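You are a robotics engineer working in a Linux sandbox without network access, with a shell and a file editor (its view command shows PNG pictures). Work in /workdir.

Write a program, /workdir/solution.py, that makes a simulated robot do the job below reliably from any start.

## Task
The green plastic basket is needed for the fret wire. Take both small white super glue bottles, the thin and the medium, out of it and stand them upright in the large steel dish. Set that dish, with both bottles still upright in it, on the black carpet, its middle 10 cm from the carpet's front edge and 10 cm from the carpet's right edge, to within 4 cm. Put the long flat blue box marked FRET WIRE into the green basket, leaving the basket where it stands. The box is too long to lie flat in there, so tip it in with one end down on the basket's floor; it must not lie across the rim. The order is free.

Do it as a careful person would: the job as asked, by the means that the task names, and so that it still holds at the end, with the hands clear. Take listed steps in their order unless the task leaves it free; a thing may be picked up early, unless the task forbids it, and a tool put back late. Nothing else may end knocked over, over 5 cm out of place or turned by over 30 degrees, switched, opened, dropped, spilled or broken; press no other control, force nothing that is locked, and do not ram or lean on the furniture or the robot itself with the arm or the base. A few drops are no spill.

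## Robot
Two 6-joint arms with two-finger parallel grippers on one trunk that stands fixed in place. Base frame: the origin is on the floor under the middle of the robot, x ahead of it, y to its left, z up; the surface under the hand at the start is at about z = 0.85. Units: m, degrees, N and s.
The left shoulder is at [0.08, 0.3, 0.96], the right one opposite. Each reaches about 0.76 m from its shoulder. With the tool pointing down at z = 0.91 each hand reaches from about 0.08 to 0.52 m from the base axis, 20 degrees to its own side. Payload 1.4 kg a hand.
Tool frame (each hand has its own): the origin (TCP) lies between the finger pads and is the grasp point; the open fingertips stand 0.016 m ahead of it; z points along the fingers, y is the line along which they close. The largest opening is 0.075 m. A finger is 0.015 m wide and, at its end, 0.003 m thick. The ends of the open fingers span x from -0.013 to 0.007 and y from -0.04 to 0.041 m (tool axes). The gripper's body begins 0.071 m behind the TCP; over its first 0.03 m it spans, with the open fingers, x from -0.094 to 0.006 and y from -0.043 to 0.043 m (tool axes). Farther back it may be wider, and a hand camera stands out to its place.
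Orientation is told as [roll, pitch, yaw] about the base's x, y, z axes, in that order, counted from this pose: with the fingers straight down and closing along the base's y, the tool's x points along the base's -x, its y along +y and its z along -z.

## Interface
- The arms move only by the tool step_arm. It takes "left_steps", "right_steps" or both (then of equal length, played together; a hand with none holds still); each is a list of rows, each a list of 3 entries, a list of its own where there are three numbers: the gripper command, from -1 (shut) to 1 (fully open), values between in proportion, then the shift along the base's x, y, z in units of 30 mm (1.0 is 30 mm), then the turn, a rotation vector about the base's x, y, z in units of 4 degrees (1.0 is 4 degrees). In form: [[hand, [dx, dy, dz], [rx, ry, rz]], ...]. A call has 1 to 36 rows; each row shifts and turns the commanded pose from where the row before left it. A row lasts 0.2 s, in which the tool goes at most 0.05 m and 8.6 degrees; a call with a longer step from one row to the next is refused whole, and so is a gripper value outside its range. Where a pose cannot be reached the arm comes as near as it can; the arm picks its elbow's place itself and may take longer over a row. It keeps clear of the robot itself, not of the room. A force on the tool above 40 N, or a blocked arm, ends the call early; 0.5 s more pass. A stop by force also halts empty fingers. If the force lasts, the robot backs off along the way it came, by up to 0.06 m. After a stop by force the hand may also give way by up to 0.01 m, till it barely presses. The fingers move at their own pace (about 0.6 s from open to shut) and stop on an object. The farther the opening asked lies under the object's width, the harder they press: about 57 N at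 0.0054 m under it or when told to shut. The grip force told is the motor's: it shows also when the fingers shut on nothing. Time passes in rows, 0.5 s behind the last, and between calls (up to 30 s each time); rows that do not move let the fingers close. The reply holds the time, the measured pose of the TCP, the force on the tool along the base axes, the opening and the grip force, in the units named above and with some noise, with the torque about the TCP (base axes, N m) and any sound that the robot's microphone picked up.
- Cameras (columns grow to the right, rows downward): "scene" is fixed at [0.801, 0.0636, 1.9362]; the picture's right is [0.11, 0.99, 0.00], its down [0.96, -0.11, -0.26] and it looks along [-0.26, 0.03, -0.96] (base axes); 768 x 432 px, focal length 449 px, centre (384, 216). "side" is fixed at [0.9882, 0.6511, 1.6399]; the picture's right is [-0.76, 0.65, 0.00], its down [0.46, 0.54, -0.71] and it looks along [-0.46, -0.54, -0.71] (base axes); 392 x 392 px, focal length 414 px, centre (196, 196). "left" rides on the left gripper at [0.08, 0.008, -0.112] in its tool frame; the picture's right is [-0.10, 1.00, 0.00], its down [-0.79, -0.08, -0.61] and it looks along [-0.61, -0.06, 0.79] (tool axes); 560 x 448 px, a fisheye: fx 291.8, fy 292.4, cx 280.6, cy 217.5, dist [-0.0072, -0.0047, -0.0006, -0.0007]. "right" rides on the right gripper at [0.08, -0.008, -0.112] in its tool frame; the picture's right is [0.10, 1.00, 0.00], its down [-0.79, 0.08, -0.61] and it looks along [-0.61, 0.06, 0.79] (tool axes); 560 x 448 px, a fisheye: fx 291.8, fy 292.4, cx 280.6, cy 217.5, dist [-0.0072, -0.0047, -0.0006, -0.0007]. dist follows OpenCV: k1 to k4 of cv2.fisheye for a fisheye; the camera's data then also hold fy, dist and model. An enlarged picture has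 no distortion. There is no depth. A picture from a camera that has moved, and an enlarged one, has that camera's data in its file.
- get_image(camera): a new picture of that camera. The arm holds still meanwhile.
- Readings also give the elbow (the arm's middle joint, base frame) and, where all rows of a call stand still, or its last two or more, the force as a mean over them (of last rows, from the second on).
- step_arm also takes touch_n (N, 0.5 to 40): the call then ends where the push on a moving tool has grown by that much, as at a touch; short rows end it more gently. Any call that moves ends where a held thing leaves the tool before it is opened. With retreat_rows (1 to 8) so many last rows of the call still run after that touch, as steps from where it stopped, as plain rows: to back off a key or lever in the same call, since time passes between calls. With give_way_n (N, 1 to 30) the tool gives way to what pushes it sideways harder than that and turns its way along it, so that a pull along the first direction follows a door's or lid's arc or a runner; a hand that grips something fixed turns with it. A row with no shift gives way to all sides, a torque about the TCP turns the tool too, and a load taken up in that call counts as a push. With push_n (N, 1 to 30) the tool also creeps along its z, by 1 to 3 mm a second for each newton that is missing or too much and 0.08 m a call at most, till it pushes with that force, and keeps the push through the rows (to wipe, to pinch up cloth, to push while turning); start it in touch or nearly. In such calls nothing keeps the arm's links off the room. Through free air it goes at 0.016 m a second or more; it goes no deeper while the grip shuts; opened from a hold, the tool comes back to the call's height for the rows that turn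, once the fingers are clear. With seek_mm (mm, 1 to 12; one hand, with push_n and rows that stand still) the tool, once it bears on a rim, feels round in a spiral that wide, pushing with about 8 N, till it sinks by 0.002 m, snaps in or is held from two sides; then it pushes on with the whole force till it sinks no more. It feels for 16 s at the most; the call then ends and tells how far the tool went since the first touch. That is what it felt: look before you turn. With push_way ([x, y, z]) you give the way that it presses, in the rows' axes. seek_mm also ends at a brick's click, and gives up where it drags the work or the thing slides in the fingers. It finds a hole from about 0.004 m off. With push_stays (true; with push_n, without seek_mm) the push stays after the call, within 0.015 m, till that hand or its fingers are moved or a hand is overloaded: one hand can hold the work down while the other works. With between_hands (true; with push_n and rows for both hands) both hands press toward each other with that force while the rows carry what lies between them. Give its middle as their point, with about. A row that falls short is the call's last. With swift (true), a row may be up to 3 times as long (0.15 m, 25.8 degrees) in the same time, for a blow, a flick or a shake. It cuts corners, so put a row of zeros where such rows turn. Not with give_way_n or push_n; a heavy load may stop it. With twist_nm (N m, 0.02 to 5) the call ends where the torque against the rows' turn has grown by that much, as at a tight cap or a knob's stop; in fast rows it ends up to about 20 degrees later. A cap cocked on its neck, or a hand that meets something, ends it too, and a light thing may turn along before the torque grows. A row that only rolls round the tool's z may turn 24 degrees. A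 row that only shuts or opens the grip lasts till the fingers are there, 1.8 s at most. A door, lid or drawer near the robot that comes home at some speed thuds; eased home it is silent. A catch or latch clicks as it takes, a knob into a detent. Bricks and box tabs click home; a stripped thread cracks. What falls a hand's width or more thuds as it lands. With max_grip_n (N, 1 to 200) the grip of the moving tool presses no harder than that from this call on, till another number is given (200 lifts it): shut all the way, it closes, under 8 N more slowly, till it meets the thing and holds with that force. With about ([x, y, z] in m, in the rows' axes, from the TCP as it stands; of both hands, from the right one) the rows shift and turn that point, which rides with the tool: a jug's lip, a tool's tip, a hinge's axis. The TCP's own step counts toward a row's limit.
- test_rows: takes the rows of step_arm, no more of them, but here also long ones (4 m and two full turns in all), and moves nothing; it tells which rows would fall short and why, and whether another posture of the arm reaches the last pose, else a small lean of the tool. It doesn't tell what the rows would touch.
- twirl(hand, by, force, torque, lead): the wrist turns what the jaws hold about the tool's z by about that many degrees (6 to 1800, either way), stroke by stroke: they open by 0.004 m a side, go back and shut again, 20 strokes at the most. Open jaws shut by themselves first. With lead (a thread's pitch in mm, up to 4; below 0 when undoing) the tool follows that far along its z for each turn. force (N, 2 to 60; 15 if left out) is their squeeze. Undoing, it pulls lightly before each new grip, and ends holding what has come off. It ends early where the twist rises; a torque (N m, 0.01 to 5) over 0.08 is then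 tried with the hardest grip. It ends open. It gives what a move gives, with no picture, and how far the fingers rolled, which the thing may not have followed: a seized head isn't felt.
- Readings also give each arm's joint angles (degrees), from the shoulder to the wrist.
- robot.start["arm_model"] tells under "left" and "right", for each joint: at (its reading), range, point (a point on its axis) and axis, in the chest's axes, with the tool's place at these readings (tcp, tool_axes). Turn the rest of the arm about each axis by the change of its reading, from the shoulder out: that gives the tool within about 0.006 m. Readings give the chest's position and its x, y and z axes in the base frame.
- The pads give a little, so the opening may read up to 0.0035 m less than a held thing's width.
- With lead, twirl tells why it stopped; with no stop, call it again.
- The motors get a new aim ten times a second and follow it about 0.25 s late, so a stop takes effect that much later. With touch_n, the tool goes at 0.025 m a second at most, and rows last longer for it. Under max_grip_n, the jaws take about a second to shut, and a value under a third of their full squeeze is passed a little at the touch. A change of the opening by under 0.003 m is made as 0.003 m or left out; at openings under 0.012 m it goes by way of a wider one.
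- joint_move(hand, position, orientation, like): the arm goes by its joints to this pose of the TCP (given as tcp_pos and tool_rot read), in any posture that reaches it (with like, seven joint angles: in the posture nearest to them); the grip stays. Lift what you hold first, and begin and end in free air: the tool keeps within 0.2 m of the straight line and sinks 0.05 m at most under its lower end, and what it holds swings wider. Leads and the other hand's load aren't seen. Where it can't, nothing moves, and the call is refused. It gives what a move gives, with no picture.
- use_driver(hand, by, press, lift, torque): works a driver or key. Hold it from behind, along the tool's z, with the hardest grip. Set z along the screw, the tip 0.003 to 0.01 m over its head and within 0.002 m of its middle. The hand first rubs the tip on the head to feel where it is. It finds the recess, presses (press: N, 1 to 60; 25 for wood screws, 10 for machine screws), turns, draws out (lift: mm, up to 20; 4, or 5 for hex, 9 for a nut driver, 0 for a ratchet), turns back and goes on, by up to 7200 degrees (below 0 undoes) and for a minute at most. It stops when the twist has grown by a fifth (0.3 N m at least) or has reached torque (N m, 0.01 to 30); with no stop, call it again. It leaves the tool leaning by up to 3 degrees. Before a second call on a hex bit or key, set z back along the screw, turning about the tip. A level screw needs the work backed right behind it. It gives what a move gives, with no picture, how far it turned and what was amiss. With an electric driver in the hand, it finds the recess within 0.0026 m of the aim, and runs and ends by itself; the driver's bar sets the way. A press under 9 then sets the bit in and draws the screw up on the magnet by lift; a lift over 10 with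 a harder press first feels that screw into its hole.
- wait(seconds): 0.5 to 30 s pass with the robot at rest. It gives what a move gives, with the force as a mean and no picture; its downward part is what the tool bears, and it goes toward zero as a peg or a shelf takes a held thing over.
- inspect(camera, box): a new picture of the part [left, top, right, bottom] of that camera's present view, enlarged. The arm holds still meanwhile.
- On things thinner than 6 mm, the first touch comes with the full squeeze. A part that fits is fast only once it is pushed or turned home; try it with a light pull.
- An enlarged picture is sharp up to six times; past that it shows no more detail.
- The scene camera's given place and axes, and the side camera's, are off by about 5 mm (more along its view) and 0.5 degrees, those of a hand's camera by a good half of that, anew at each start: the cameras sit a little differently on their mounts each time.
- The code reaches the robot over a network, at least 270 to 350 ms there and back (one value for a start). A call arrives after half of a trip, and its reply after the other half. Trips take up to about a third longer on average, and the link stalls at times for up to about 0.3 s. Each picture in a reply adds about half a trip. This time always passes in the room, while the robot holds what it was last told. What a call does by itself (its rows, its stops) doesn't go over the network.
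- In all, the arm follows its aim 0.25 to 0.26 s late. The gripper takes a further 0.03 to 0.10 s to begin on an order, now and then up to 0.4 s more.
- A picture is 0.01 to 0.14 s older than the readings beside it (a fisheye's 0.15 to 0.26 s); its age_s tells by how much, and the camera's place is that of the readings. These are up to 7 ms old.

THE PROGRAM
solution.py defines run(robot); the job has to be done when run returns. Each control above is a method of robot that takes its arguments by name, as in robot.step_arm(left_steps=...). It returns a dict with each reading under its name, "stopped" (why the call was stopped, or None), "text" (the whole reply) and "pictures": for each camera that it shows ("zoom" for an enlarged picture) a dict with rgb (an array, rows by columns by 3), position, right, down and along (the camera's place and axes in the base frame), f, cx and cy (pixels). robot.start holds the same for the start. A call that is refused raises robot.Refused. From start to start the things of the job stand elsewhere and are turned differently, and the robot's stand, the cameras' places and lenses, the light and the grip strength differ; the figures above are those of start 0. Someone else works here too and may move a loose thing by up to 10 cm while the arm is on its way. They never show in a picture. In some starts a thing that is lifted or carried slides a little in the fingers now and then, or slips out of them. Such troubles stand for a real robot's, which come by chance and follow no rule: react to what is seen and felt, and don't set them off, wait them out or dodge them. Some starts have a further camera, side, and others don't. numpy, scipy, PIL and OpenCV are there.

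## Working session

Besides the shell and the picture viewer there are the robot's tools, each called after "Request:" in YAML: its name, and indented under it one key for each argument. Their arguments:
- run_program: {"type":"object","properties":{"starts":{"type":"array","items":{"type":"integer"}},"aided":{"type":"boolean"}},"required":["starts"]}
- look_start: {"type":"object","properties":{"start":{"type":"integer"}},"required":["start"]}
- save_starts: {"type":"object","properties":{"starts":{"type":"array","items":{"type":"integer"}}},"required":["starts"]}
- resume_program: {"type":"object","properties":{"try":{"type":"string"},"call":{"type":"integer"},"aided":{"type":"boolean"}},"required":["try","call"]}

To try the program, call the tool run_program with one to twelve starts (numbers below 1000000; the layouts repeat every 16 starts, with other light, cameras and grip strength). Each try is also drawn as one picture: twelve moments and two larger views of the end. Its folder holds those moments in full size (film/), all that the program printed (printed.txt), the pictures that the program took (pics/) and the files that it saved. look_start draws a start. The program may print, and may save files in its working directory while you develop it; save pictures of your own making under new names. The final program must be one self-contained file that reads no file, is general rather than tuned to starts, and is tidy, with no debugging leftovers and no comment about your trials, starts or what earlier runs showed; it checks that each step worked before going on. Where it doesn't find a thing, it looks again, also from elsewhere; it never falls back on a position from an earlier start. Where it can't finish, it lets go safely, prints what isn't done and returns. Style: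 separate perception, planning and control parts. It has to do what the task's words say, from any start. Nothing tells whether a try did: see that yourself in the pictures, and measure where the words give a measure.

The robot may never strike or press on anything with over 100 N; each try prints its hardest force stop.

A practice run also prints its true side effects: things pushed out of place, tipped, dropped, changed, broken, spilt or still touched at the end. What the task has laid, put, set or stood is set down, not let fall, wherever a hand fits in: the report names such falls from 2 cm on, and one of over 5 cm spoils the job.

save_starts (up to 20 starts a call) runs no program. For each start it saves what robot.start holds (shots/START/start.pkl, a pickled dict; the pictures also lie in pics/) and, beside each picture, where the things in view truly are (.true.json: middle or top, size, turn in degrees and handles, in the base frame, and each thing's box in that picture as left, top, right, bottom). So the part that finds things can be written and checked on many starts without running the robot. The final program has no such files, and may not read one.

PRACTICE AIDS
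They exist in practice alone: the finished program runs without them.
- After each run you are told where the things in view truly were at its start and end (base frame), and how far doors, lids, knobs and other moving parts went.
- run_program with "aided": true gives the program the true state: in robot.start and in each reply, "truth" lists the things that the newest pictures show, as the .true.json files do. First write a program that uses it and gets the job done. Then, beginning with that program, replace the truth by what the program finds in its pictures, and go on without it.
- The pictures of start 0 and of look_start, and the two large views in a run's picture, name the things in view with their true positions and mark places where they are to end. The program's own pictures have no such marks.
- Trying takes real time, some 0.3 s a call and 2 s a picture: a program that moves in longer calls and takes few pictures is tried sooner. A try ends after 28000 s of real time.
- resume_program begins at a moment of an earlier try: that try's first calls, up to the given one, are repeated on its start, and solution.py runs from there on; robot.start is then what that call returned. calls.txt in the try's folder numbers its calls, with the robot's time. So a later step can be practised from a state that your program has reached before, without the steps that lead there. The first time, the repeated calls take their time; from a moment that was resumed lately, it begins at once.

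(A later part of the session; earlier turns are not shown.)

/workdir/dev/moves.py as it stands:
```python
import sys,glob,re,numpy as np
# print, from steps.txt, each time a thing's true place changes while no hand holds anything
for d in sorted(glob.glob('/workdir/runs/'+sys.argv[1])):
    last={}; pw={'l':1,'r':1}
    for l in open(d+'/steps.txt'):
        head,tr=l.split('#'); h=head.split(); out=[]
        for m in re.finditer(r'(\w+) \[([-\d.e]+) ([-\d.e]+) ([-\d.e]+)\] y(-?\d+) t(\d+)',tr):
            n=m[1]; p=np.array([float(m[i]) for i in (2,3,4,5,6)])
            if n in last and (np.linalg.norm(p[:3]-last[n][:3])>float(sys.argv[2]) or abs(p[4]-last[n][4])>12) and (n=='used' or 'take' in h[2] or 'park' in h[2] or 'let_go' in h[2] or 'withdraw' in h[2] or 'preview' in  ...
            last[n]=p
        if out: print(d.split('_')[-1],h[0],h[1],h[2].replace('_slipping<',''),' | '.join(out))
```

Request:
run_program:
  starts: [216,217,218,219,220,221,222,223]

```text
start 216: the program ran to its end; ended at 530 s after 229 calls; force stops 0; side effects: none; picture: runs/030_start216/film.png
truly, at the start (base frame, m): thin super glue bottle middle [0.502, 0.16, 0.883], turned -90.0 degrees; parts dish top [0.55, -0.054, 0.864], turned 153.0 degrees; medium super glue bottle middle [0.502, 0.1, 0.883], turned -90.0 degrees; steel parts dish middle [0.55, -0.054, 0.871], turned 153.0 degrees; black bench carpet top [0.79, 0.3, 0.856], turned -90.0 degrees; fret wire box middle [0.439, 0.499, 0.857], turned -73.0 degrees; used battery box middle [0.502, 0.13, 0.885], turned -90.0 degrees; glue nozzle cap middle [0.502, 0.16, 0.94], turned -90.0 degrees; glue nozzle cap middle [0.502, 0.1, 0.938], turned -90.0 degrees
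truly, at the end (base frame, m): thin super glue bottle middle [0.723, 0.217, 0.899], turned -49.0 degrees; parts dish top [0.728, 0.188, 0.87], turned 162.0 degrees; medium super glue bottle middle [0.733, 0.16, 0.899], turned 1.0 degrees; steel parts dish middle [0.728, 0.188, 0.877], turned 162.0 degrees; black bench carpet top [0.79, 0.3, 0.856], turned -90.0 degrees; fret wire box middle [0.503, 0.119, 0.899], turned 180.0 degrees; used battery box middle [0.502, 0.13, 0.885], turned -90.0 degrees
truly, parts that move: multimeter dial turns from 0 (shut) to 180 (open) degrees: 0 at the start, 0 to 0 on the way, 0 at the end
Setback: the dish is not where it was seen.
Setback: the left arm stopped in row 4 (left hand): the held thing left the tool; the comm
The job is done.

start 217: the program ran to its end; ended at 321 s after 149 calls; force stops 0; side effects: none; picture: runs/030_start217/film.png
truly, at the start (base frame, m): thin super glue bottle middle [0.452, 0.068, 0.883], turned -90.0 degrees; parts dish top [0.477, -0.186, 0.864], turned 146.0 degrees; medium super glue bottle middle [0.452, 0.008, 0.883], turned -90.0 degrees; steel parts dish middle [0.477, -0.186, 0.871], turned 146.0 degrees; black bench carpet top [0.74, 0.3, 0.856], turned -90.0 degrees; fret wire box middle [0.401, 0.411, 0.857], turned -118.0 degrees; used battery box middle [0.452, 0.038, 0.885], turned -90.0 degrees; glue nozzle cap middle [0.452, 0.068, 0.94], turned -90.0 degrees; glue nozzle cap middle [0.452, 0.008, 0.938], turned -90.0 degrees
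truly, at the end (base frame, m): thin super glue bottle middle [0.661, 0.176, 0.899], turned 146.0 degrees; parts dish top [0.685, 0.184, 0.87], turned 145.0 degrees; medium super glue bottle middle [0.712, 0.203, 0.899], turned 161.0 degrees; steel parts dish middle [0.685, 0.184, 0.877], turned 145.0 degrees; black bench carpet top [0.74, 0.3, 0.856], turned -90.0 degrees; fret wire box middle [0.452, 0.027, 0.899], turned 180.0 degrees; used battery box middle [0.452, 0.038, 0.885], turned -90.0 degrees
truly, parts that move: multimeter dial turns from 0 (shut) to 180 (open) degrees: 0 at the start, 0 to 0 on the way, 0 at the end
The job is done.

start 218: the program ran to its end; ended at 535 s after 209 calls; force stops 0; side effects: none; picture: runs/030_start218/film.png
truly, at the start (base frame, m): thin super glue bottle middle [0.452, -0.064, 0.883], turned -90.0 degrees; parts dish top [0.492, -0.374, 0.864], turned -20.0 degrees; medium super glue bottle middle [0.452, -0.124, 0.883], turned -90.0 degrees; steel parts dish middle [0.492, -0.374, 0.871], turned -20.0 degrees; black bench carpet top [0.74, 0.3, 0.856], turned -90.0 degrees; fret wire box middle [0.536, 0.145, 0.857], turned 6.0 degrees; used battery box middle [0.452, -0.094, 0.885], turned -90.0 degrees; glue nozzle cap middle [0.452, -0.124, 0.938], turned -90.0 degrees; glue nozzle cap middle [0.452, -0.064, 0.94], turned -90.0 degrees
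truly, at the end (base frame, m): thin super glue bottle middle [0.674, 0.192, 0.899], turned 104.0 degrees; parts dish top [0.682, 0.179, 0.87], turned -36.0 degrees; medium super glue bottle middle [0.711, 0.166, 0.899], turned 90.0 degrees; steel parts dish middle [0.682, 0.179, 0.877], turned -36.0 degrees; black bench carpet top [0.74, 0.3, 0.856], turned -90.0 degrees; fret wire box middle [0.452, -0.105, 0.899], turned 0.0 degrees; used battery box middle [0.452, -0.094, 0.885], turned -90.0 degrees
truly, parts that move: multimeter dial turns from 0 (shut) to 180 (open) degrees: 0 at the start, 0 to 0 on the way, 0 at the end
Setback: the right arm stopped in row 5 (right hand): the held thing left the tool; the co
The job is done.

start 219: the program ran to its end; ended at 335 s after 151 calls; force stops 0; side effects: none; picture: runs/030_start219/film.png
truly, at the start (base frame, m): thin super glue bottle middle [0.452, 0.101, 0.883], turned -90.0 degrees; parts dish top [0.513, -0.152, 0.864], turned -93.0 degrees; medium super glue bottle middle [0.452, 0.041, 0.883], turned -90.0 degrees; steel parts dish middle [0.513, -0.152, 0.871], turned -93.0 degrees; black bench carpet top [0.74, 0.3, 0.856], turned -90.0 degrees; fret wire box middle [0.489, 0.271, 0.857], turned -162.0 degrees; used battery box middle [0.452, 0.071, 0.885], turned -90.0 degrees; glue nozzle cap middle [0.452, 0.101, 0.94], turned -90.0 degrees; glue nozzle cap middle [0.452, 0.041, 0.938], turned -90.0 degrees
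truly, at the end (base frame, m): thin super glue bottle middle [0.664, 0.172, 0.899], turned 166.0 degrees; parts dish top [0.678, 0.183, 0.87], turned -79.0 degrees; medium super glue bottle middle [0.705, 0.206, 0.899], turned 180.0 degrees; steel parts dish middle [0.678, 0.183, 0.877], turned -79.0 degrees; black bench carpet top [0.74, 0.3, 0.856], turned -90.0 degrees; fret wire box middle [0.452, 0.06, 0.899], turned 180.0 degrees; used battery box middle [0.452, 0.071, 0.885], turned -90.0 degrees
truly, parts that move: multimeter dial turns from 0 (shut) to 180 (open) degrees: 0 at the start, 0 to 0 on the way, 0 at the end
The job is done.

start 220: the program ran to its end; ended at 490 s after 217 calls; force stops 0; side effects: none; picture: runs/030_start220/film.png
truly, at the start (base frame, m): thin super glue bottle middle [0.502, -0.021, 0.883], turned -90.0 degrees; parts dish top [0.532, -0.298, 0.864], turned -40.0 degrees; medium super glue bottle middle [0.502, -0.081, 0.883], turned -90.0 degrees; steel parts dish middle [0.532, -0.298, 0.871], turned -40.0 degrees; black bench carpet top [0.79, 0.3, 0.856], turned -90.0 degrees; fret wire box middle [0.475, 0.324, 0.857], turned 171.0 degrees; used battery box middle [0.502, -0.051, 0.885], turned -90.0 degrees; glue nozzle cap middle [0.502, -0.081, 0.938], turned -90.0 degrees; glue nozzle cap middle [0.502, -0.021, 0.94], turned -90.0 degrees
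truly, at the end (base frame, m): thin super glue bottle middle [0.727, 0.152, 0.899], turned 171.0 degrees; parts dish top [0.736, 0.178, 0.87], turned -17.0 degrees; medium super glue bottle middle [0.754, 0.17, 0.899], turned 160.0 degrees; steel parts dish middle [0.736, 0.178, 0.877], turned -17.0 degrees; black bench carpet top [0.79, 0.3, 0.856], turned -90.0 degrees; fret wire box middle [0.501, -0.063, 0.899], turned 0.0 degrees; used battery box middle [0.503, -0.052, 0.885], turned -90.0 degrees
truly, parts that move: multimeter dial turns from 0 (shut) to 180 (open) degrees: 0 at the start, 0 to 0 on the way, 0 at the end
Setback: the left arm stopped in row 6 (left hand): the held thing left the tool; the comm
The job is done.

start 221: the program ran to its end; ended at 332 s after 153 calls; force stops 0; side effects: none; picture: runs/030_start221/film.png
truly, at the start (base frame, m): thin super glue bottle middle [0.502, 0.064, 0.883], turned -90.0 degrees; parts dish top [0.526, -0.225, 0.864], turned -166.0 degrees; medium super glue bottle middle [0.502, 0.004, 0.883], turned -90.0 degrees; steel parts dish middle [0.526, -0.225, 0.871], turned -166.0 degrees; black bench carpet top [0.79, 0.15, 0.856], turned -90.0 degrees; fret wire box middle [0.553, 0.217, 0.857], turned -140.0 degrees; used battery box middle [0.502, 0.034, 0.885], turned -90.0 degrees; glue nozzle cap middle [0.502, 0.064, 0.94], turned -90.0 degrees; glue nozzle cap middle [0.502, 0.004, 0.938], turned -90.0 degrees
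truly, at the end (base frame, m): thin super glue bottle middle [0.713, 0.005, 0.899], turned 146.0 degrees; parts dish top [0.72, 0.033, 0.87], turned -170.0 degrees; medium super glue bottle middle [0.739, 0.056, 0.899], turned 157.0 degrees; steel parts dish middle [0.72, 0.033, 0.877], turned -170.0 degrees; black bench carpet top [0.79, 0.15, 0.856], turned -90.0 degrees; fret wire box middle [0.503, 0.022, 0.899], turned 180.0 degrees; used battery box middle [0.503, 0.034, 0.885], turned -90.0 degrees
truly, parts that move: multimeter dial turns from 0 (shut) to 180 (open) degrees: 0 at the start, 0 to 0 on the way, 0 at the end
The job is done.

start 222: the program ran to its end; ended at 443 s after 189 calls; force stops 0; side effects: none; picture: runs/030_start222/film.png
truly, at the start (base frame, m): thin super glue bottle middle [0.502, -0.077, 0.883], turned -90.0 degrees; parts dish top [0.536, -0.38, 0.864], turned 81.0 degrees; medium super glue bottle middle [0.502, -0.137, 0.883], turned -90.0 degrees; steel parts dish middle [0.536, -0.38, 0.871], turned 81.0 degrees; black bench carpet top [0.79, 0.3, 0.856], turned -90.0 degrees; fret wire box middle [0.453, 0.235, 0.857], turned 128.0 degrees; used battery box middle [0.502, -0.107, 0.885], turned -90.0 degrees; glue nozzle cap middle [0.502, -0.137, 0.938], turned -90.0 degrees; glue nozzle cap middle [0.502, -0.077, 0.94], turned -90.0 degrees
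truly, at the end (base frame, m): thin super glue bottle middle [0.727, 0.22, 0.899], turned -167.0 degrees; parts dish top [0.726, 0.187, 0.87], turned 89.0 degrees; medium super glue bottle middle [0.719, 0.175, 0.899], turned -15.0 degrees; steel parts dish middle [0.726, 0.187, 0.877], turned 89.0 degrees; black bench carpet top [0.79, 0.3, 0.856], turned -90.0 degrees; fret wire box middle [0.502, -0.118, 0.899], turned 0.0 degrees; used battery box middle [0.502, -0.107, 0.885], turned -90.0 degrees
The job is done.

start 223: the program ran to its end; ended at 449 s after 182 calls; force stops 0; side effects: none; picture: runs/030_start223/film.png
truly, at the start (base frame, m): thin super glue bottle middle [0.502, -0.007, 0.883], turned -90.0 degrees; parts dish top [0.57, -0.24, 0.864], turned 162.0 degrees; medium super glue bottle middle [0.502, -0.067, 0.883], turned -90.0 degrees; steel parts dish middle [0.57, -0.24, 0.871], turned 162.0 degrees; black bench carpet top [0.79, 0.3, 0.856], turned -90.0 degrees; fret wire box middle [0.448, 0.27, 0.857], turned -122.0 degrees; used battery box middle [0.502, -0.037, 0.885], turned -90.0 degrees; glue nozzle cap middle [0.502, -0.067, 0.938], turned -90.0 degrees; glue nozzle cap middle [0.502, -0.007, 0.94], turned -90.0 degrees
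truly, at the end (base frame, m): thin super glue bottle middle [0.73, 0.215, 0.899], turned 161.0 degrees; parts dish top [0.729, 0.187, 0.87], turned 173.0 degrees; medium super glue bottle middle [0.737, 0.165, 0.899], turned -157.0 degrees; steel parts dish middle [0.729, 0.187, 0.877], turned 173.0 degrees; black bench carpet top [0.79, 0.3, 0.856], turned -90.0 degrees; fret wire box middle [0.523, -0.037, 0.908], turned -90.0 degrees; used battery box middle [0.503, -0.037, 0.885], turned -90.0 degrees
truly, parts that move: multimeter dial turns from 0 (shut) to 180 (open) degrees: 0 at the start, 0 to 0 on the way, 0 at the end
The job is done.
```

```bash
cd /workdir && python3 dev/summ.py '030*'; python3 dev/moves.py '030*' 0.004
```

```text
030_start216 
  dish L m-4.50 top0.872 a36/.96NO <S:dish is not where it was seen.> 
  dish L m-4.50 top0.872 a29/.94 a0/.96 b-0 
  bottle L m-1.13 a12/.93 a2/.90 a2/.97 b3 
  bottle L m-0.67 a1/.95 a3/.80 a8/.89 b-3 
  dish L m-1.54 top0.878 a3/.89 a1/.83 b-3 
  box L m-0.44 a4/.96 a4/.95 a3/.95 b2 <call 178 lift<move<attempt stopped in row 4 (left hand): slip; the comm> <S:left arm stopped in row 4 (left hand): slip; t> 
  box L m-0.77 a4/.94 a3/.95 a2/.95 b-1 g-3.1/0.95 a1/.77 b-4 <The job is done.>
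030_start217 
  bottle R m-0.79 a11/.92 a2/.81 a5/.98 b-3 
  bottle R m-0.21 a5/.95 a3/.66 a3/.85 b1 
  dish L m-1.54 top0.878 a13/.87 a2/.76 b-7 
  box L m-0.32 a5/.96 a7/.97 a1/.89 b-3 g0.5/0.90 a1/.94 b-2 <The job is done.>
030_start218 
  bottle R m-0.61 a5/.96 a1/.93 a12/.96 b-1 
  bottle R m-0.01 a5/.96 a2/.95 <call 45 lift<move<attempt stopped in row 5 (right hand): slip; the comm> <PUT BACK Setback('the right arm stopped in row 5> b14 <S:right arm stopped in row 5 (right hand): slip;> 
  bottle R m-1.35 a4/.93 a1/.88 a8/.90 b2 
  dish R m-2.91 top0.872 a2/.88 a0/.88 b0 
  dish L m-1.02 top0.878 a13/.86 a1/.85 b-3 
  box L m-0.97 a6/.94 a3/.92 a1/.96 b7 g-0.7/0.95 a3/.83 b1 <The job is done.>
030_start219 
  bottle R m-1.27 a19/.96 a3/.84 a9/.97 b-2 
  bottle R m-0.23 a5/.84 a0/.61 a3/.85 b-0 
  dish L m-1.22 top0.878 a17/.82 a2/.81 b-4 
  box L m-0.64 a5/.94 a5/.96 a3/.96 b-0 g1.0/0.95 a2/.75 b-0 <The job is done.>
030_start220 
  bottle R m-1.33 a12/.96 a2/.87 a4/.98 b-1 
  bottle R m-0.24 a4/.95 a2/.82 a5/.91 b2 
  dish R m-4.04 top0.872 a2/.82 a0/.87 b8 
  dish L m-1.72 top0.878 a18/.68 a1/.67 <call 125 carry<carry_dish<move stopped in row 6 (left hand): slip; the > <S:left arm stopped in row 6 (left hand): slip; t> 
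  dish L m-1.33 top0.878 a9/.85 a3/.80 b5 
  box L m-0.67 a1/.94 a7/.95 a0/.96 b-3 g-1.4/0.94 a1/.78 b-2 <The job is done.>
030_start221 
  bottle R m-1.93 a19/.96 a3/.91 a4/.97 b-0 
  bottle R m-0.50 a4/.94 a1/.72 a2/.83 b2 
  dish R m-2.62 top0.878 a5/.76 a1/.71 b7 
  box L m-0.60 a17/.95 a9/.97 a2/.97 b4 g0.2/0.95 a3/.89 b-3 <The job is done.>
030_start222 
  dish R m-5.94 top0.912 a5/.93 a1/.93 b-3 
  bottle R m-2.54 a7/.90 a0/.64 a7/.96 b-2 
  bottle L m-5.63 a14/.95 a2/.91 a4/.90 b1 
  dish L m-1.19 top0.878 a3/.82 a0/.84 b2 
  box L m-0.92 a2/.94 a9/.93 a2/.82 b-4 g-0.1/0.80 a1/.76 b3 <The job is done.>
030_start223 
  bottle R m-2.00 a20/.98 a3/.94 a5/.94 b-0 
  bottle R m-0.29 a4/.94 a1/.74 a2/.91 b-1 
  dish R m-3.88 top0.872 a2/.80 a2/.80 b-1 
  dish L m-3.40 top0.885 a10/.74 a2/.71 b-2 
  box L m-0.62 a2/.96 a5/.97 a1/.96 b-0 g0.4/0.96 a2/.94 b-1 <The job is done.>
```

View /workdir/runs/030_start220/film.png

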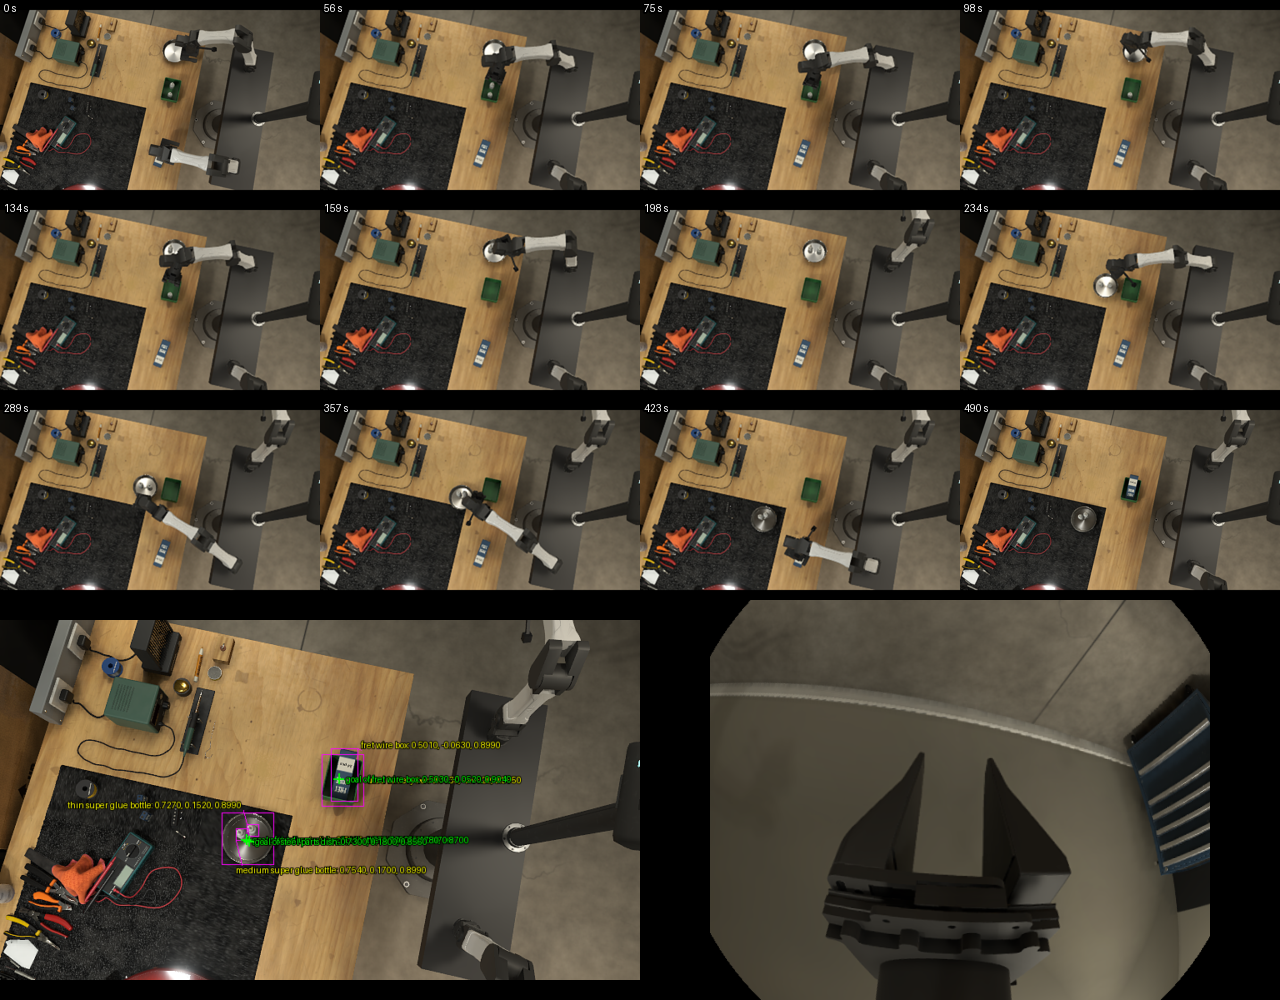

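Request:
run_program:
  starts: [224,225,226,227,228,229,230,231]

```text
start 224: the program ran to its end; ended at 1421 s after 511 calls; force stops 0; side effects: none; picture: runs/031_start224/film.png
truly, at the start (base frame, m): thin super glue bottle middle [0.502, 0.14, 0.883], turned -90.0 degrees; parts dish top [0.523, -0.156, 0.864], turned 4.0 degrees; medium super glue bottle middle [0.502, 0.08, 0.883], turned -90.0 degrees; steel parts dish middle [0.523, -0.156, 0.871], turned 4.0 degrees; black bench carpet top [0.79, 0.3, 0.856], turned -90.0 degrees; fret wire box middle [0.486, 0.401, 0.857], turned 96.0 degrees; used battery box middle [0.502, 0.11, 0.885], turned -90.0 degrees; glue nozzle cap middle [0.502, 0.14, 0.94], turned -90.0 degrees; glue nozzle cap middle [0.502, 0.08, 0.938], turned -90.0 degrees
truly, at the end (base frame, m): thin super glue bottle middle [0.746, 0.214, 0.899], turned 108.0 degrees; parts dish top [0.729, 0.18, 0.87], turned -12.0 degrees; medium super glue bottle middle [0.759, 0.154, 0.899], turned -111.0 degrees; steel parts dish middle [0.729, 0.18, 0.877], turned -12.0 degrees; black bench carpet top [0.79, 0.3, 0.856], turned -90.0 degrees; fret wire box middle [0.504, 0.099, 0.899], turned -180.0 degrees; used battery box middle [0.502, 0.11, 0.885], turned -90.0 degrees
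truly, parts that move: multimeter dial turns from 0 (shut) to 180 (open) degrees: 0 at the start, 0 to 0 on the way, 0 at the end
Setback: the left arm is held back.
Setback: the fingers missed the bottle.
Setback: the fingers missed the bottle.
Setback: the fingers missed the bottle.
Setback: the left arm stopped in row 9 (left hand): the held thing left the tool; the comm
The job is done.

start 225: the program ran to its end; ended at 437 s after 186 calls; force stops 0; side effects: none; picture: runs/031_start225/film.png
truly, at the start (base frame, m): thin super glue bottle middle [0.502, -0.008, 0.883], turned -90.0 degrees; parts dish top [0.565, -0.23, 0.864], turned -26.0 degrees; medium super glue bottle middle [0.502, -0.068, 0.883], turned -90.0 degrees; steel parts dish middle [0.565, -0.23, 0.871], turned -26.0 degrees; black bench carpet top [0.79, 0.3, 0.856], turned -90.0 degrees; fret wire box middle [0.467, 0.331, 0.857], turned 121.0 degrees; used battery box middle [0.502, -0.038, 0.885], turned -90.0 degrees; glue nozzle cap middle [0.502, -0.068, 0.938], turned -90.0 degrees; glue nozzle cap middle [0.502, -0.008, 0.94], turned -90.0 degrees
truly, at the end (base frame, m): thin super glue bottle middle [0.759, 0.203, 0.899], turned -59.0 degrees; parts dish top [0.731, 0.187, 0.87], turned -30.0 degrees; medium super glue bottle middle [0.718, 0.168, 0.899], turned -70.0 degrees; steel parts dish middle [0.731, 0.187, 0.877], turned -30.0 degrees; black bench carpet top [0.79, 0.3, 0.856], turned -90.0 degrees; fret wire box middle [0.504, -0.049, 0.899], turned 0.0 degrees; used battery box middle [0.502, -0.038, 0.885], turned -90.0 degrees
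truly, parts that move: multimeter dial turns from 0 (shut) to 180 (open) degrees: 0 at the start, 0 to 0 on the way, 0 at the end
The job is done.

start 226: the program ran to its end; ended at 447 s after 190 calls; force stops 0; side effects: none; picture: runs/031_start226/film.png
truly, at the start (base frame, m): thin super glue bottle middle [0.502, 0.019, 0.883], turned -90.0 degrees; parts dish top [0.521, -0.212, 0.864], turned 84.0 degrees; medium super glue bottle middle [0.502, -0.041, 0.883], turned -90.0 degrees; steel parts dish middle [0.521, -0.212, 0.871], turned 84.0 degrees; black bench carpet top [0.79, 0.25, 0.856], turned -90.0 degrees; fret wire box middle [0.428, 0.27, 0.857], turned 156.0 degrees; used battery box middle [0.502, -0.011, 0.885], turned -90.0 degrees; glue nozzle cap middle [0.502, -0.041, 0.938], turned -90.0 degrees; glue nozzle cap middle [0.502, 0.019, 0.94], turned -90.0 degrees
truly, at the end (base frame, m): thin super glue bottle middle [0.726, 0.154, 0.899], turned -63.0 degrees; parts dish top [0.732, 0.123, 0.87], turned 91.0 degrees; medium super glue bottle middle [0.722, 0.097, 0.899], turned -3.0 degrees; steel parts dish middle [0.732, 0.123, 0.877], turned 91.0 degrees; black bench carpet top [0.79, 0.25, 0.856], turned -90.0 degrees; fret wire box middle [0.498, -0.022, 0.899], turned 0.0 degrees; used battery box middle [0.502, -0.011, 0.885], turned -90.0 degrees
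truly, parts that move: multimeter dial turns from 0 (shut) to 180 (open) degrees: 0 at the start, 0 to 0 on the way, 0 at the end
The job is done.

start 227: the program ran to its end; ended at 457 s after 213 calls; force stops 0; side effects: none; picture: runs/031_start227/film.png
truly, at the start (base frame, m): thin super glue bottle middle [0.452, 0.127, 0.883], turned -90.0 degrees; parts dish top [0.492, -0.186, 0.864], turned 12.0 degrees; medium super glue bottle middle [0.452, 0.067, 0.883], turned -90.0 degrees; steel parts dish middle [0.492, -0.186, 0.871], turned 12.0 degrees; black bench carpet top [0.74, 0.25, 0.856], turned -90.0 degrees; fret wire box middle [0.472, 0.317, 0.857], turned -165.0 degrees; used battery box middle [0.452, 0.097, 0.885], turned -90.0 degrees; glue nozzle cap middle [0.452, 0.127, 0.94], turned -90.0 degrees; glue nozzle cap middle [0.452, 0.067, 0.938], turned -90.0 degrees
truly, at the end (base frame, m): thin super glue bottle middle [0.683, 0.157, 0.899], turned -71.0 degrees; parts dish top [0.674, 0.129, 0.87], turned 10.0 degrees; medium super glue bottle middle [0.674, 0.099, 0.899], turned -21.0 degrees; steel parts dish middle [0.674, 0.129, 0.877], turned 10.0 degrees; black bench carpet top [0.74, 0.25, 0.856], turned -90.0 degrees; fret wire box middle [0.45, 0.086, 0.899], turned 0.0 degrees; used battery box middle [0.452, 0.097, 0.885], turned -90.0 degrees
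truly, parts that move: multimeter dial turns from 0 (shut) to 180 (open) degrees: 0 at the start, 0 to 0 on the way, 0 at the end
Setback: the left arm stopped in row 5 (left hand): the held thing left the tool; the comm
The job is done.

start 228: the program ran to its end; ended at 387 s after 161 calls; force stops 0; side effects: none; picture: runs/031_start228/film.png
truly, at the start (base frame, m): thin super glue bottle middle [0.452, 0.117, 0.883], turned -90.0 degrees; parts dish top [0.488, -0.188, 0.864], turned -38.0 degrees; medium super glue bottle middle [0.452, 0.057, 0.883], turned -90.0 degrees; steel parts dish middle [0.488, -0.188, 0.871], turned -38.0 degrees; black bench carpet top [0.74, 0.35, 0.856], turned -90.0 degrees; fret wire box middle [0.459, 0.398, 0.857], turned 169.0 degrees; used battery box middle [0.452, 0.087, 0.885], turned -90.0 degrees; glue nozzle cap middle [0.452, 0.117, 0.94], turned -90.0 degrees; glue nozzle cap middle [0.452, 0.057, 0.938], turned -90.0 degrees
truly, at the end (base frame, m): thin super glue bottle middle [0.673, 0.253, 0.899], turned -57.0 degrees; parts dish top [0.682, 0.235, 0.87], turned -41.0 degrees; medium super glue bottle middle [0.692, 0.204, 0.899], turned -115.0 degrees; steel parts dish middle [0.682, 0.235, 0.877], turned -41.0 degrees; black bench carpet top [0.74, 0.35, 0.856], turned -90.0 degrees; fret wire box middle [0.45, 0.076, 0.899], turned 0.0 degrees; used battery box middle [0.452, 0.087, 0.885], turned -90.0 degrees
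truly, parts that move: multimeter dial turns from 0 (shut) to 180 (open) degrees: 0 at the start, 0 to 0 on the way, 0 at the end
Setback: the dish is not where it was seen.
The job is done.

start 229: the program ran to its end; ended at 324 s after 145 calls; force stops 0; side effects: none; picture: runs/031_start229/film.png
truly, at the start (base frame, m): thin super glue bottle middle [0.452, 0.186, 0.883], turned -90.0 degrees; parts dish top [0.468, -0.002, 0.864], turned 175.0 degrees; medium super glue bottle middle [0.452, 0.126, 0.883], turned -90.0 degrees; steel parts dish middle [0.468, -0.002, 0.871], turned 175.0 degrees; black bench carpet top [0.74, 0.35, 0.856], turned -90.0 degrees; fret wire box middle [0.35, 0.52, 0.857], turned -172.0 degrees; used battery box middle [0.452, 0.156, 0.885], turned -90.0 degrees; glue nozzle cap middle [0.452, 0.186, 0.94], turned -90.0 degrees; glue nozzle cap middle [0.452, 0.126, 0.938], turned -90.0 degrees
truly, at the end (base frame, m): thin super glue bottle middle [0.685, 0.266, 0.899], turned -49.0 degrees; parts dish top [0.681, 0.228, 0.87], turned 174.0 degrees; medium super glue bottle middle [0.668, 0.202, 0.899], turned -40.0 degrees; steel parts dish middle [0.681, 0.228, 0.877], turned 174.0 degrees; black bench carpet top [0.74, 0.35, 0.856], turned -90.0 degrees; fret wire box middle [0.452, 0.145, 0.899], turned 0.0 degrees; used battery box middle [0.452, 0.156, 0.885], turned -90.0 degrees
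truly, parts that move: multimeter dial turns from 0 (shut) to 180 (open) degrees: 0 at the start, 0 to 0 on the way, 0 at the end
The job is done.

start 230: the program ran to its end; ended at 1246 s after 477 calls; force stops 0; side effects: none; picture: runs/031_start230/film.png
truly, at the start (base frame, m): thin super glue bottle middle [0.452, 0.12, 0.883], turned -90.0 degrees; parts dish top [0.489, -0.209, 0.864], turned -40.0 degrees; medium super glue bottle middle [0.452, 0.06, 0.883], turned -90.0 degrees; steel parts dish middle [0.489, -0.209, 0.871], turned -40.0 degrees; black bench carpet top [0.74, 0.3, 0.856], turned -90.0 degrees; fret wire box middle [0.386, 0.456, 0.857], turned -16.0 degrees; used battery box middle [0.452, 0.09, 0.885], turned -90.0 degrees; glue nozzle cap middle [0.452, 0.12, 0.94], turned -90.0 degrees; glue nozzle cap middle [0.452, 0.06, 0.938], turned -90.0 degrees
truly, at the end (base frame, m): thin super glue bottle middle [0.688, 0.152, 0.899], turned 99.0 degrees; parts dish top [0.676, 0.189, 0.87], turned -18.0 degrees; medium super glue bottle middle [0.7, 0.219, 0.899], turned -15.0 degrees; steel parts dish middle [0.676, 0.189, 0.877], turned -18.0 degrees; black bench carpet top [0.74, 0.3, 0.856], turned -90.0 degrees; fret wire box middle [0.453, 0.079, 0.899], turned 180.0 degrees; used battery box middle [0.452, 0.091, 0.885], turned -90.0 degrees
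truly, parts that move: multimeter dial turns from 0 (shut) to 180 (open) degrees: 0 at the start, 0 to 0 on the way, 0 at the end
Setback: the dish is not where it was seen.
Setback: the fingers missed the bottle.
The job is done.

start 231: the program ran to its end; ended at 330 s after 148 calls; force stops 0; side effects: none; picture: runs/031_start231/film.png
truly, at the start (base frame, m): thin super glue bottle middle [0.452, 0.011, 0.883], turned -90.0 degrees; parts dish top [0.511, -0.243, 0.864], turned 2.0 degrees; medium super glue bottle middle [0.452, -0.049, 0.883], turned -90.0 degrees; steel parts dish middle [0.511, -0.243, 0.871], turned 2.0 degrees; black bench carpet top [0.74, 0.1, 0.856], turned -90.0 degrees; fret wire box middle [0.388, 0.135, 0.857], turned -94.0 degrees; used battery box middle [0.452, -0.019, 0.885], turned -90.0 degrees; glue nozzle cap middle [0.452, -0.049, 0.938], turned -90.0 degrees; glue nozzle cap middle [0.452, 0.011, 0.94], turned -90.0 degrees
truly, at the end (base frame, m): thin super glue bottle middle [0.677, -0.043, 0.899], turned 170.0 degrees; parts dish top [0.68, -0.013, 0.87], turned -2.0 degrees; medium super glue bottle middle [0.692, 0.011, 0.899], turned 149.0 degrees; steel parts dish middle [0.68, -0.013, 0.877], turned -2.0 degrees; black bench carpet top [0.74, 0.1, 0.856], turned -90.0 degrees; fret wire box middle [0.451, -0.03, 0.899], turned 180.0 degrees; used battery box middle [0.452, -0.019, 0.885], turned -90.0 degrees
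truly, parts that move: multimeter dial turns from 0 (shut) to 180 (open) degrees: 0 at the start, 0 to 0 on the way, 0 at the end
The job is done.
```

```bash
cd /workdir && python3 dev/summ.py '031_start224' ; python3 dev/summ.py '031_start230';  python3 dev/summ.py '031_start22[78]'
```

```text
031_start224 
  dish R m-4.56 top0.872 a9/.91 a0/.94 b-4 
  bottle L m-1.76 a5/.89 a2/.86 a2/.96 b1 
  bottle L m-2.03 a0/.87 a0/.65 a5/.85 b-1 
  dish L m-2.32 top0.885 a3/.84 a2/.78 b14 
  dish L m-3.64 top0.878 a4/.70 a3/.70 b0 
  dish L m-2.74 top0.872 a3/.84 a2/.87 b-4 
  bottle L m-41.95 a4/.80 a3/.78 <S:left arm is held back.> 
  bottle L m-4.14 a1/.88 a1/.86 <S:fingers missed the bottle.> 
  dish L m-2.71 top0.872 a8/.77 a4/.80 b-1 
  box L m-1.05 a2/.98 a4/.95 a2/.83 b3 g1.2/0.93 a1/.77 b0 
  bottle L m-26.23 a4/.87 a1/.79 <S:fingers missed the bottle.> 
  bottle L m-31.86 a2/.87 a0/.79 <S:fingers missed the bottle.> 
  bottle L m-20.51 a2/.87 a1/.86 b2 
  bottle L m-3.71 a5/.76 a8/.78 a6/.74 a4/.91 b9 
  bottle L m-3.34 a6/.92 a3/.85 <call 432 travel<carry_bottle<move stopped in row 9 (left hand): slip; t> <S:left arm stopped in row 9 (left hand): slip; t> 
  bottle L m-4.04 a13/.92 a7/.76 a3/.77 a12/.83 b5 
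  dish L m-1.30 top0.878 a10/.76 a3/.67 b3 <The job is done.>
031_start230 
  dish R m-2.16 top0.872 a16/.94 a18/.35NO <S:dish is not where it was seen.> 
  dish R m-2.20 top0.872 a9/.93 a1/.92 b-2 
  bottle L m-0.59 a20/.91 a2/.85 a4/.98 b-1 
  bottle L m-0.72 a3/.95 a3/.75 a7/.83 b-0 
  dish L m-1.52 top0.878 a4/.83 a1/.80 b14 
  dish L m-1.98 top0.878 a9/.74 a2/.74 b-0 
  dish L m-1.52 top0.872 a9/.87 a1/.87 b-2 
  dish L m-1.59 top0.872 a5/.87 a0/.80 b-5 
  box L m-0.52 a1/.95 a2/.97 a1/.97 b1 g-0.8/0.96 a0/.88 b-4 
  bottle L m-24.74 a1/.85 a1/.81 <S:fingers missed the bottle.> 
  bottle L m-26.23 a5/.87 a2/.82 b11 
  bottle L m-3.88 a6/.76 a5/.81 a8/.96 b5 
  bottle L m-3.06 a12/.92 a4/.93 a4/.86 b4 
  dish L m-1.02 top0.878 a3/.82 a0/.82 b2 <The job is done.>
031_start227 
  dish R m-2.20 top0.872 a9/.95 a1/.95 b-2 
  bottle L m-0.72 a5/.90 a1/.81 a2/.97 b-3 
  bottle L m-0.15 a3/.95 a2/.63 a5/.82 b-2 
  dish L m-1.20 top0.878 a1/.83 a1/.86 b-4 
  box L m-0.77 a3/.94 a3/.96 a1/.96 b-1 <call 163 travel<carry_box<move stopped in row 5 (left hand): slip; the > <S:left arm stopped in row 5 (left hand): slip; t> 
  box L m-1.00 a2/.96 a14/.93 a1/.97 b1 g-0.2/0.94 a2/.93 b-4 <The job is done.>
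031_start228 
  dish R m-2.40 top0.872 a10/.94 a16/.15NO <S:dish is not where it was seen.> 
  bottle L m-0.77 a2/.92 a1/.85 a5/.96 b-1 
  bottle R m-2.16 a16/.94 a2/.84 a4/.88 b-2 
  dish L m-1.25 top0.878 a3/.89 a1/.88 b-4 
  box L m-0.46 a3/.96 a12/.95 a2/.93 b2 g1.7/0.82 a2/.92 b-3 <The job is done.>
```

View /workdir/runs/031_start224/film.png

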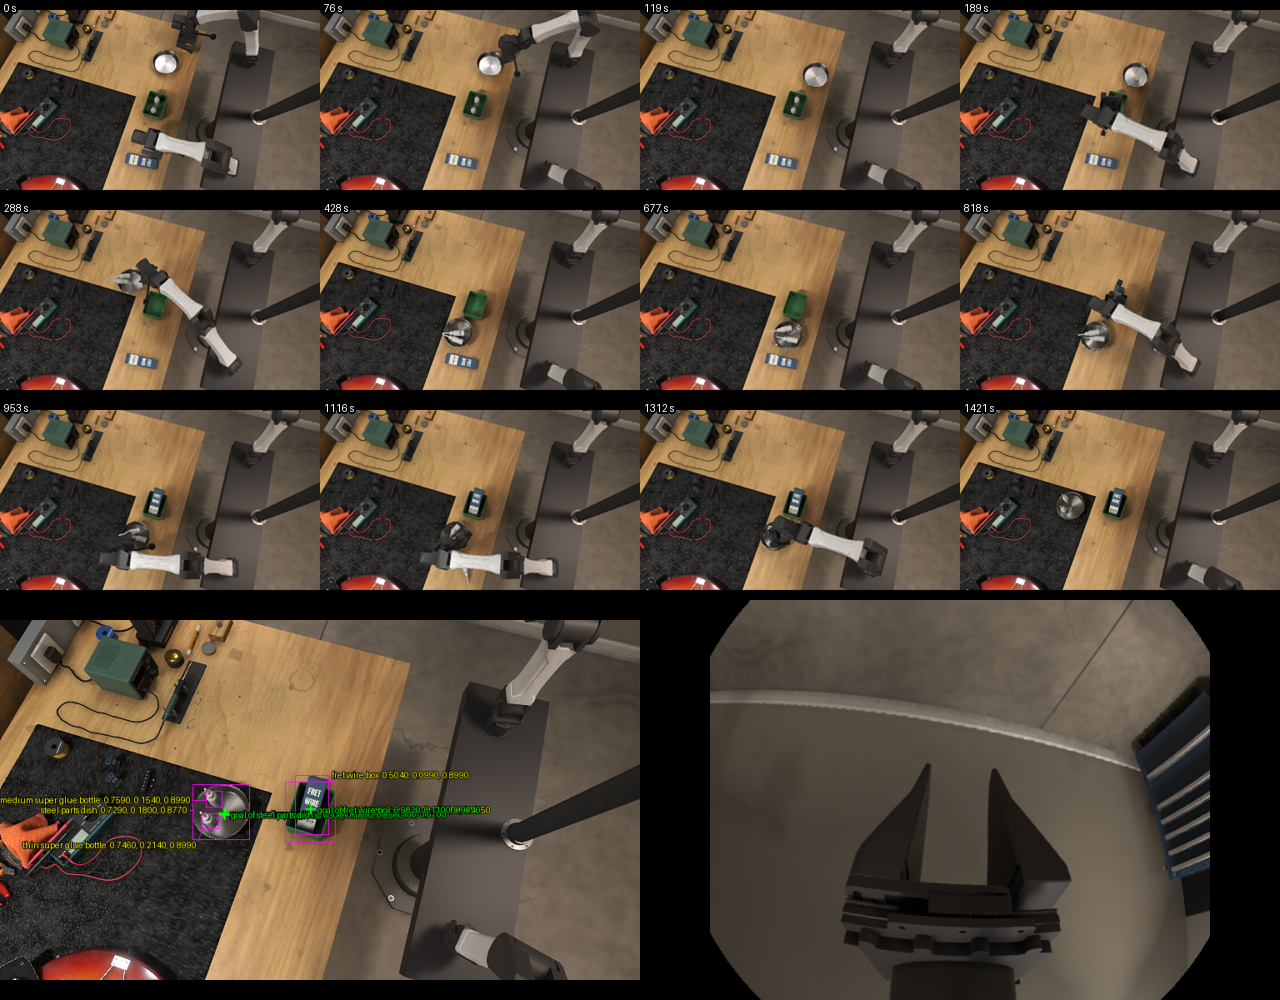

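```bash
cd /workdir && for s in 224 230; do echo == $s; grep -n -A9 'PLAN dish left' runs/031_start$s/debug.txt | head -9 | cut -c1-220; done; for s in 224 230; do echo == $s; awk '/carry_dish/ && / l /{f=1} f{print; n++} n>16{exit}' runs/031_start$s/steps.txt | cut -c1-140; done
```

```text
== 224
22:PLAN dish left merit -2.32 open 0.036 tilt 40 [-57.  34.  75.  31.   8. -21.] -> [0.724 0.19  0.856] t0 [-11.  57.  33.  54. -20. -58.] top 0.885 cpu 53
23-   align dish ok [-2.  6. -4.] [ 1.8 -0.1 -0.8] change 3.0 q 0.84 left 0.2
24-   align dish ok [-4.  5. -4.] [ 1.7 -0.3 -1.3] change 2.0 q 0.78 left 1.0
25-   width 0.0048
26-   borne at 0.0144
27-SURVEY call 138 bas[0.501 0.114] dis[0.741 0.186] box[0.487 0.407] bot[0.723 0.213]t75 bot[0.729 0.16 ]t83 goal [0.729 0.189]
28:PLAN dish left merit -3.64 open 0.036 tilt 48 [-11.  57.  38.  40. -22. -47.] -> [0.528 0.272 0.85 ] t0 [ -3.   9. 114.  14. -28. -53.] top 0.878 cpu 86
29-   align dish ok [ 0.  7. -1.] [ 1.   1.4 -2.8] change 4.3 q 0.70 left 0.3
30-   align dish ok [-0.  3. -3.] [ 1.2  1.1 -1.5] change 3.8 q 0.70 left 1.9
== 230
27:PLAN dish left merit -1.52 open 0.036 tilt 36 [-59.  39.  65.  47.  11. -21.] -> [0.67  0.189 0.856] t0 [-12.  54.  39.  61. -15. -60.] top 0.878 cpu 83
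28-   align dish ok [-28. -20.   9.] [-5.2 -2.3  2.2] change 4.3 q 0.83 left 0.2
29-   align dish ok [-29. -20.   9.] [-5.  -2.4  1.7] change 1.0 q 0.80 left 0.5
30-   width 0.0028
31-   borne at 0.0140
32-SURVEY call 154 bas[0.441 0.09 ] dis[0.679 0.187] box[0.374 0.459] bot[0.687 0.205]t62 bot[0.692 0.146]t76 goal [0.67  0.189]
33:PLAN dish left merit -1.98 open 0.036 tilt 36 [-10.  54.  38.  64.  21.  68.] -> [0.48  0.272 0.85 ] t0 [ -0.   8. 111.  34.  16.  59.] top 0.878 cpu 121
34-   align dish ok [-17.  -3.  13.] [-2.4 -5.7  1.5] change 9.8 q 0.74 left 0.2
35-   align dish ok [-19.  -2.  16.] [-2.9 -5.2  0.7] change 2.9 q 0.74 left 1.5
== 224
112 l settle<carry_dish<move 7 t274 [ 0.37  -0.111  0.896] w0.0052 F [-1.  1. -7.]  # 
113 l settle<carry_dish<move 6 t276 [ 0.372 -0.113  0.902] w0.0052 F [ 1. -1. -4.]  # 
114 l settle<carry_dish<move 5 t278 [ 0.375 -0.118  0.909] w0.0052 F [ 4. -5. -4.]  # 
115 l settle<carry_dish<move 3 t279 [ 0.376 -0.117  0.91 ] w0.0052 F [ 2. -4. -3.]  # 
116 l carry<carry_dish<move 11 t282 [ 0.468 -0.097  0.916] w0.0044 F [-8.  8. -7.]  # 
117 l carry<carry_dish<move 11 t286 [ 0.543 -0.062  0.921] w0.0044 F [-7.  5. -6.]  # 
118 l carry<carry_dish<move 10 t288 [ 0.602 -0.006  0.92 ] w0.0044 F [-10.   5.  -6.]  # 
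119 l carry<carry_dish<move 10 t292 [0.636 0.066 0.919] w0.0033 F [12. -5. -2.]  # 
120 l carry<carry_dish<move 12 t295 [0.662 0.161 0.918] w0.0022 F [-1. -1. -4.]  # 
121 l settle<lower_onto<move 3 t296 [0.663 0.162 0.916] w0.0022 F [10. -2. -0.]  # 
122 l settle<lower_onto<move 2 t298 [0.662 0.161 0.914] w0.0022 F [-4. -0. -1.]  # 
123 l settle<lower_onto<move 2 t299 [0.663 0.162 0.914] w0.0022 F [-10.   1.  -3.]  # 
124 l settle<lower_onto<move 2 t300 [0.664 0.163 0.915] w0.0022 F [ 4. -2. -1.]  # 
125 l feel_down<lower_onto<move 5 t302 [0.665 0.163 0.913] w0.0022 F [ 5. -1.  2.]  # 
126 l feel_down<lower_onto<move 2 t304 [0.666 0.163 0.912] w0.0022 F [ 8. -2.  2.]  # 
127 l feel_down<lower_onto<move 2 t305 [0.666 0.163 0.911] w0.0022 F [10. -2.  3.]  # 
128 l feel_down<lower_onto<move 3 t307 [0.666 0.163 0.911] w0.0022 F [ 7. -2.  3.]  # 
== 230
128 l settle<carry_dish<move 8 t322 [ 0.352 -0.098  0.883] w0.0028 F [-1.  1. -6.]  # 
129 l settle<carry_dish<move 7 t324 [ 0.357 -0.106  0.892] w0.0028 F [ 2. -3. -6.]  # 
130 l settle<carry_dish<move 4 t326 [ 0.359 -0.107  0.898] w0.0028 F [ 3. -3. -4.]  # 
131 l settle<carry_dish<move 3 t328 [ 0.361 -0.107  0.899] w0.0028 F [ 1. -1. -5.]  # 
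132 l carry<carry_dish<move 11 t331 [ 0.447 -0.085  0.899] w0.0028 F [-10.  11.  -5.]  # 
133 l carry<carry_dish<move 10 t334 [ 0.517 -0.048  0.895] w0.0026 F [-6.  4. -5.]  # 
134 l carry<carry_dish<move 10 t337 [0.568 0.007 0.894] w0.0024 F [-8.  4. -4.]  # 
135 l carry<carry_dish<move 10 t339 [0.606 0.081 0.896] w0.0024 F [ 3. -1. -4.]  # 
136 l carry<carry_dish<move 11 t342 [0.626 0.164 0.906] w0.0026 F [ 9. -2. -2.]  # 
137 l settle<lower_onto<move 3 t344 [0.623 0.168 0.901] w0.0024 F [13. -3. -1.]  # 
138 l settle<lower_onto<move 2 t345 [0.624 0.17  0.9  ] w0.0024 F [-10.   1.  -4.]  # 
139 l settle<lower_onto<move 2 t347 [0.624 0.17  0.9  ] w0.0024 F [ 6. -2. -0.]  # 
140 l settle<lower_onto<move 2 t348 [0.624 0.171 0.899] w0.0022 F [-5. -0. -2.]  # 
141 l feel_down<lower_onto<move 5 t350 [0.623 0.171 0.894] w0.0022 F [ 5. -2.  3.]  # 
142 l feel_down<lower_onto<move 2 t351 [0.624 0.171 0.894] w0.0022 F [ 4. -2.  4.]  # 
143 l feel_down<lower_onto<move 2 t352 [0.623 0.171 0.894] w0.0022 F [ 5. -2.  6.]  # 
144 l feel_down<lower_onto<move 2 t354 [0.624 0.171 0.894] w0.0022 F [ 4. -2.  7.]  # 
```

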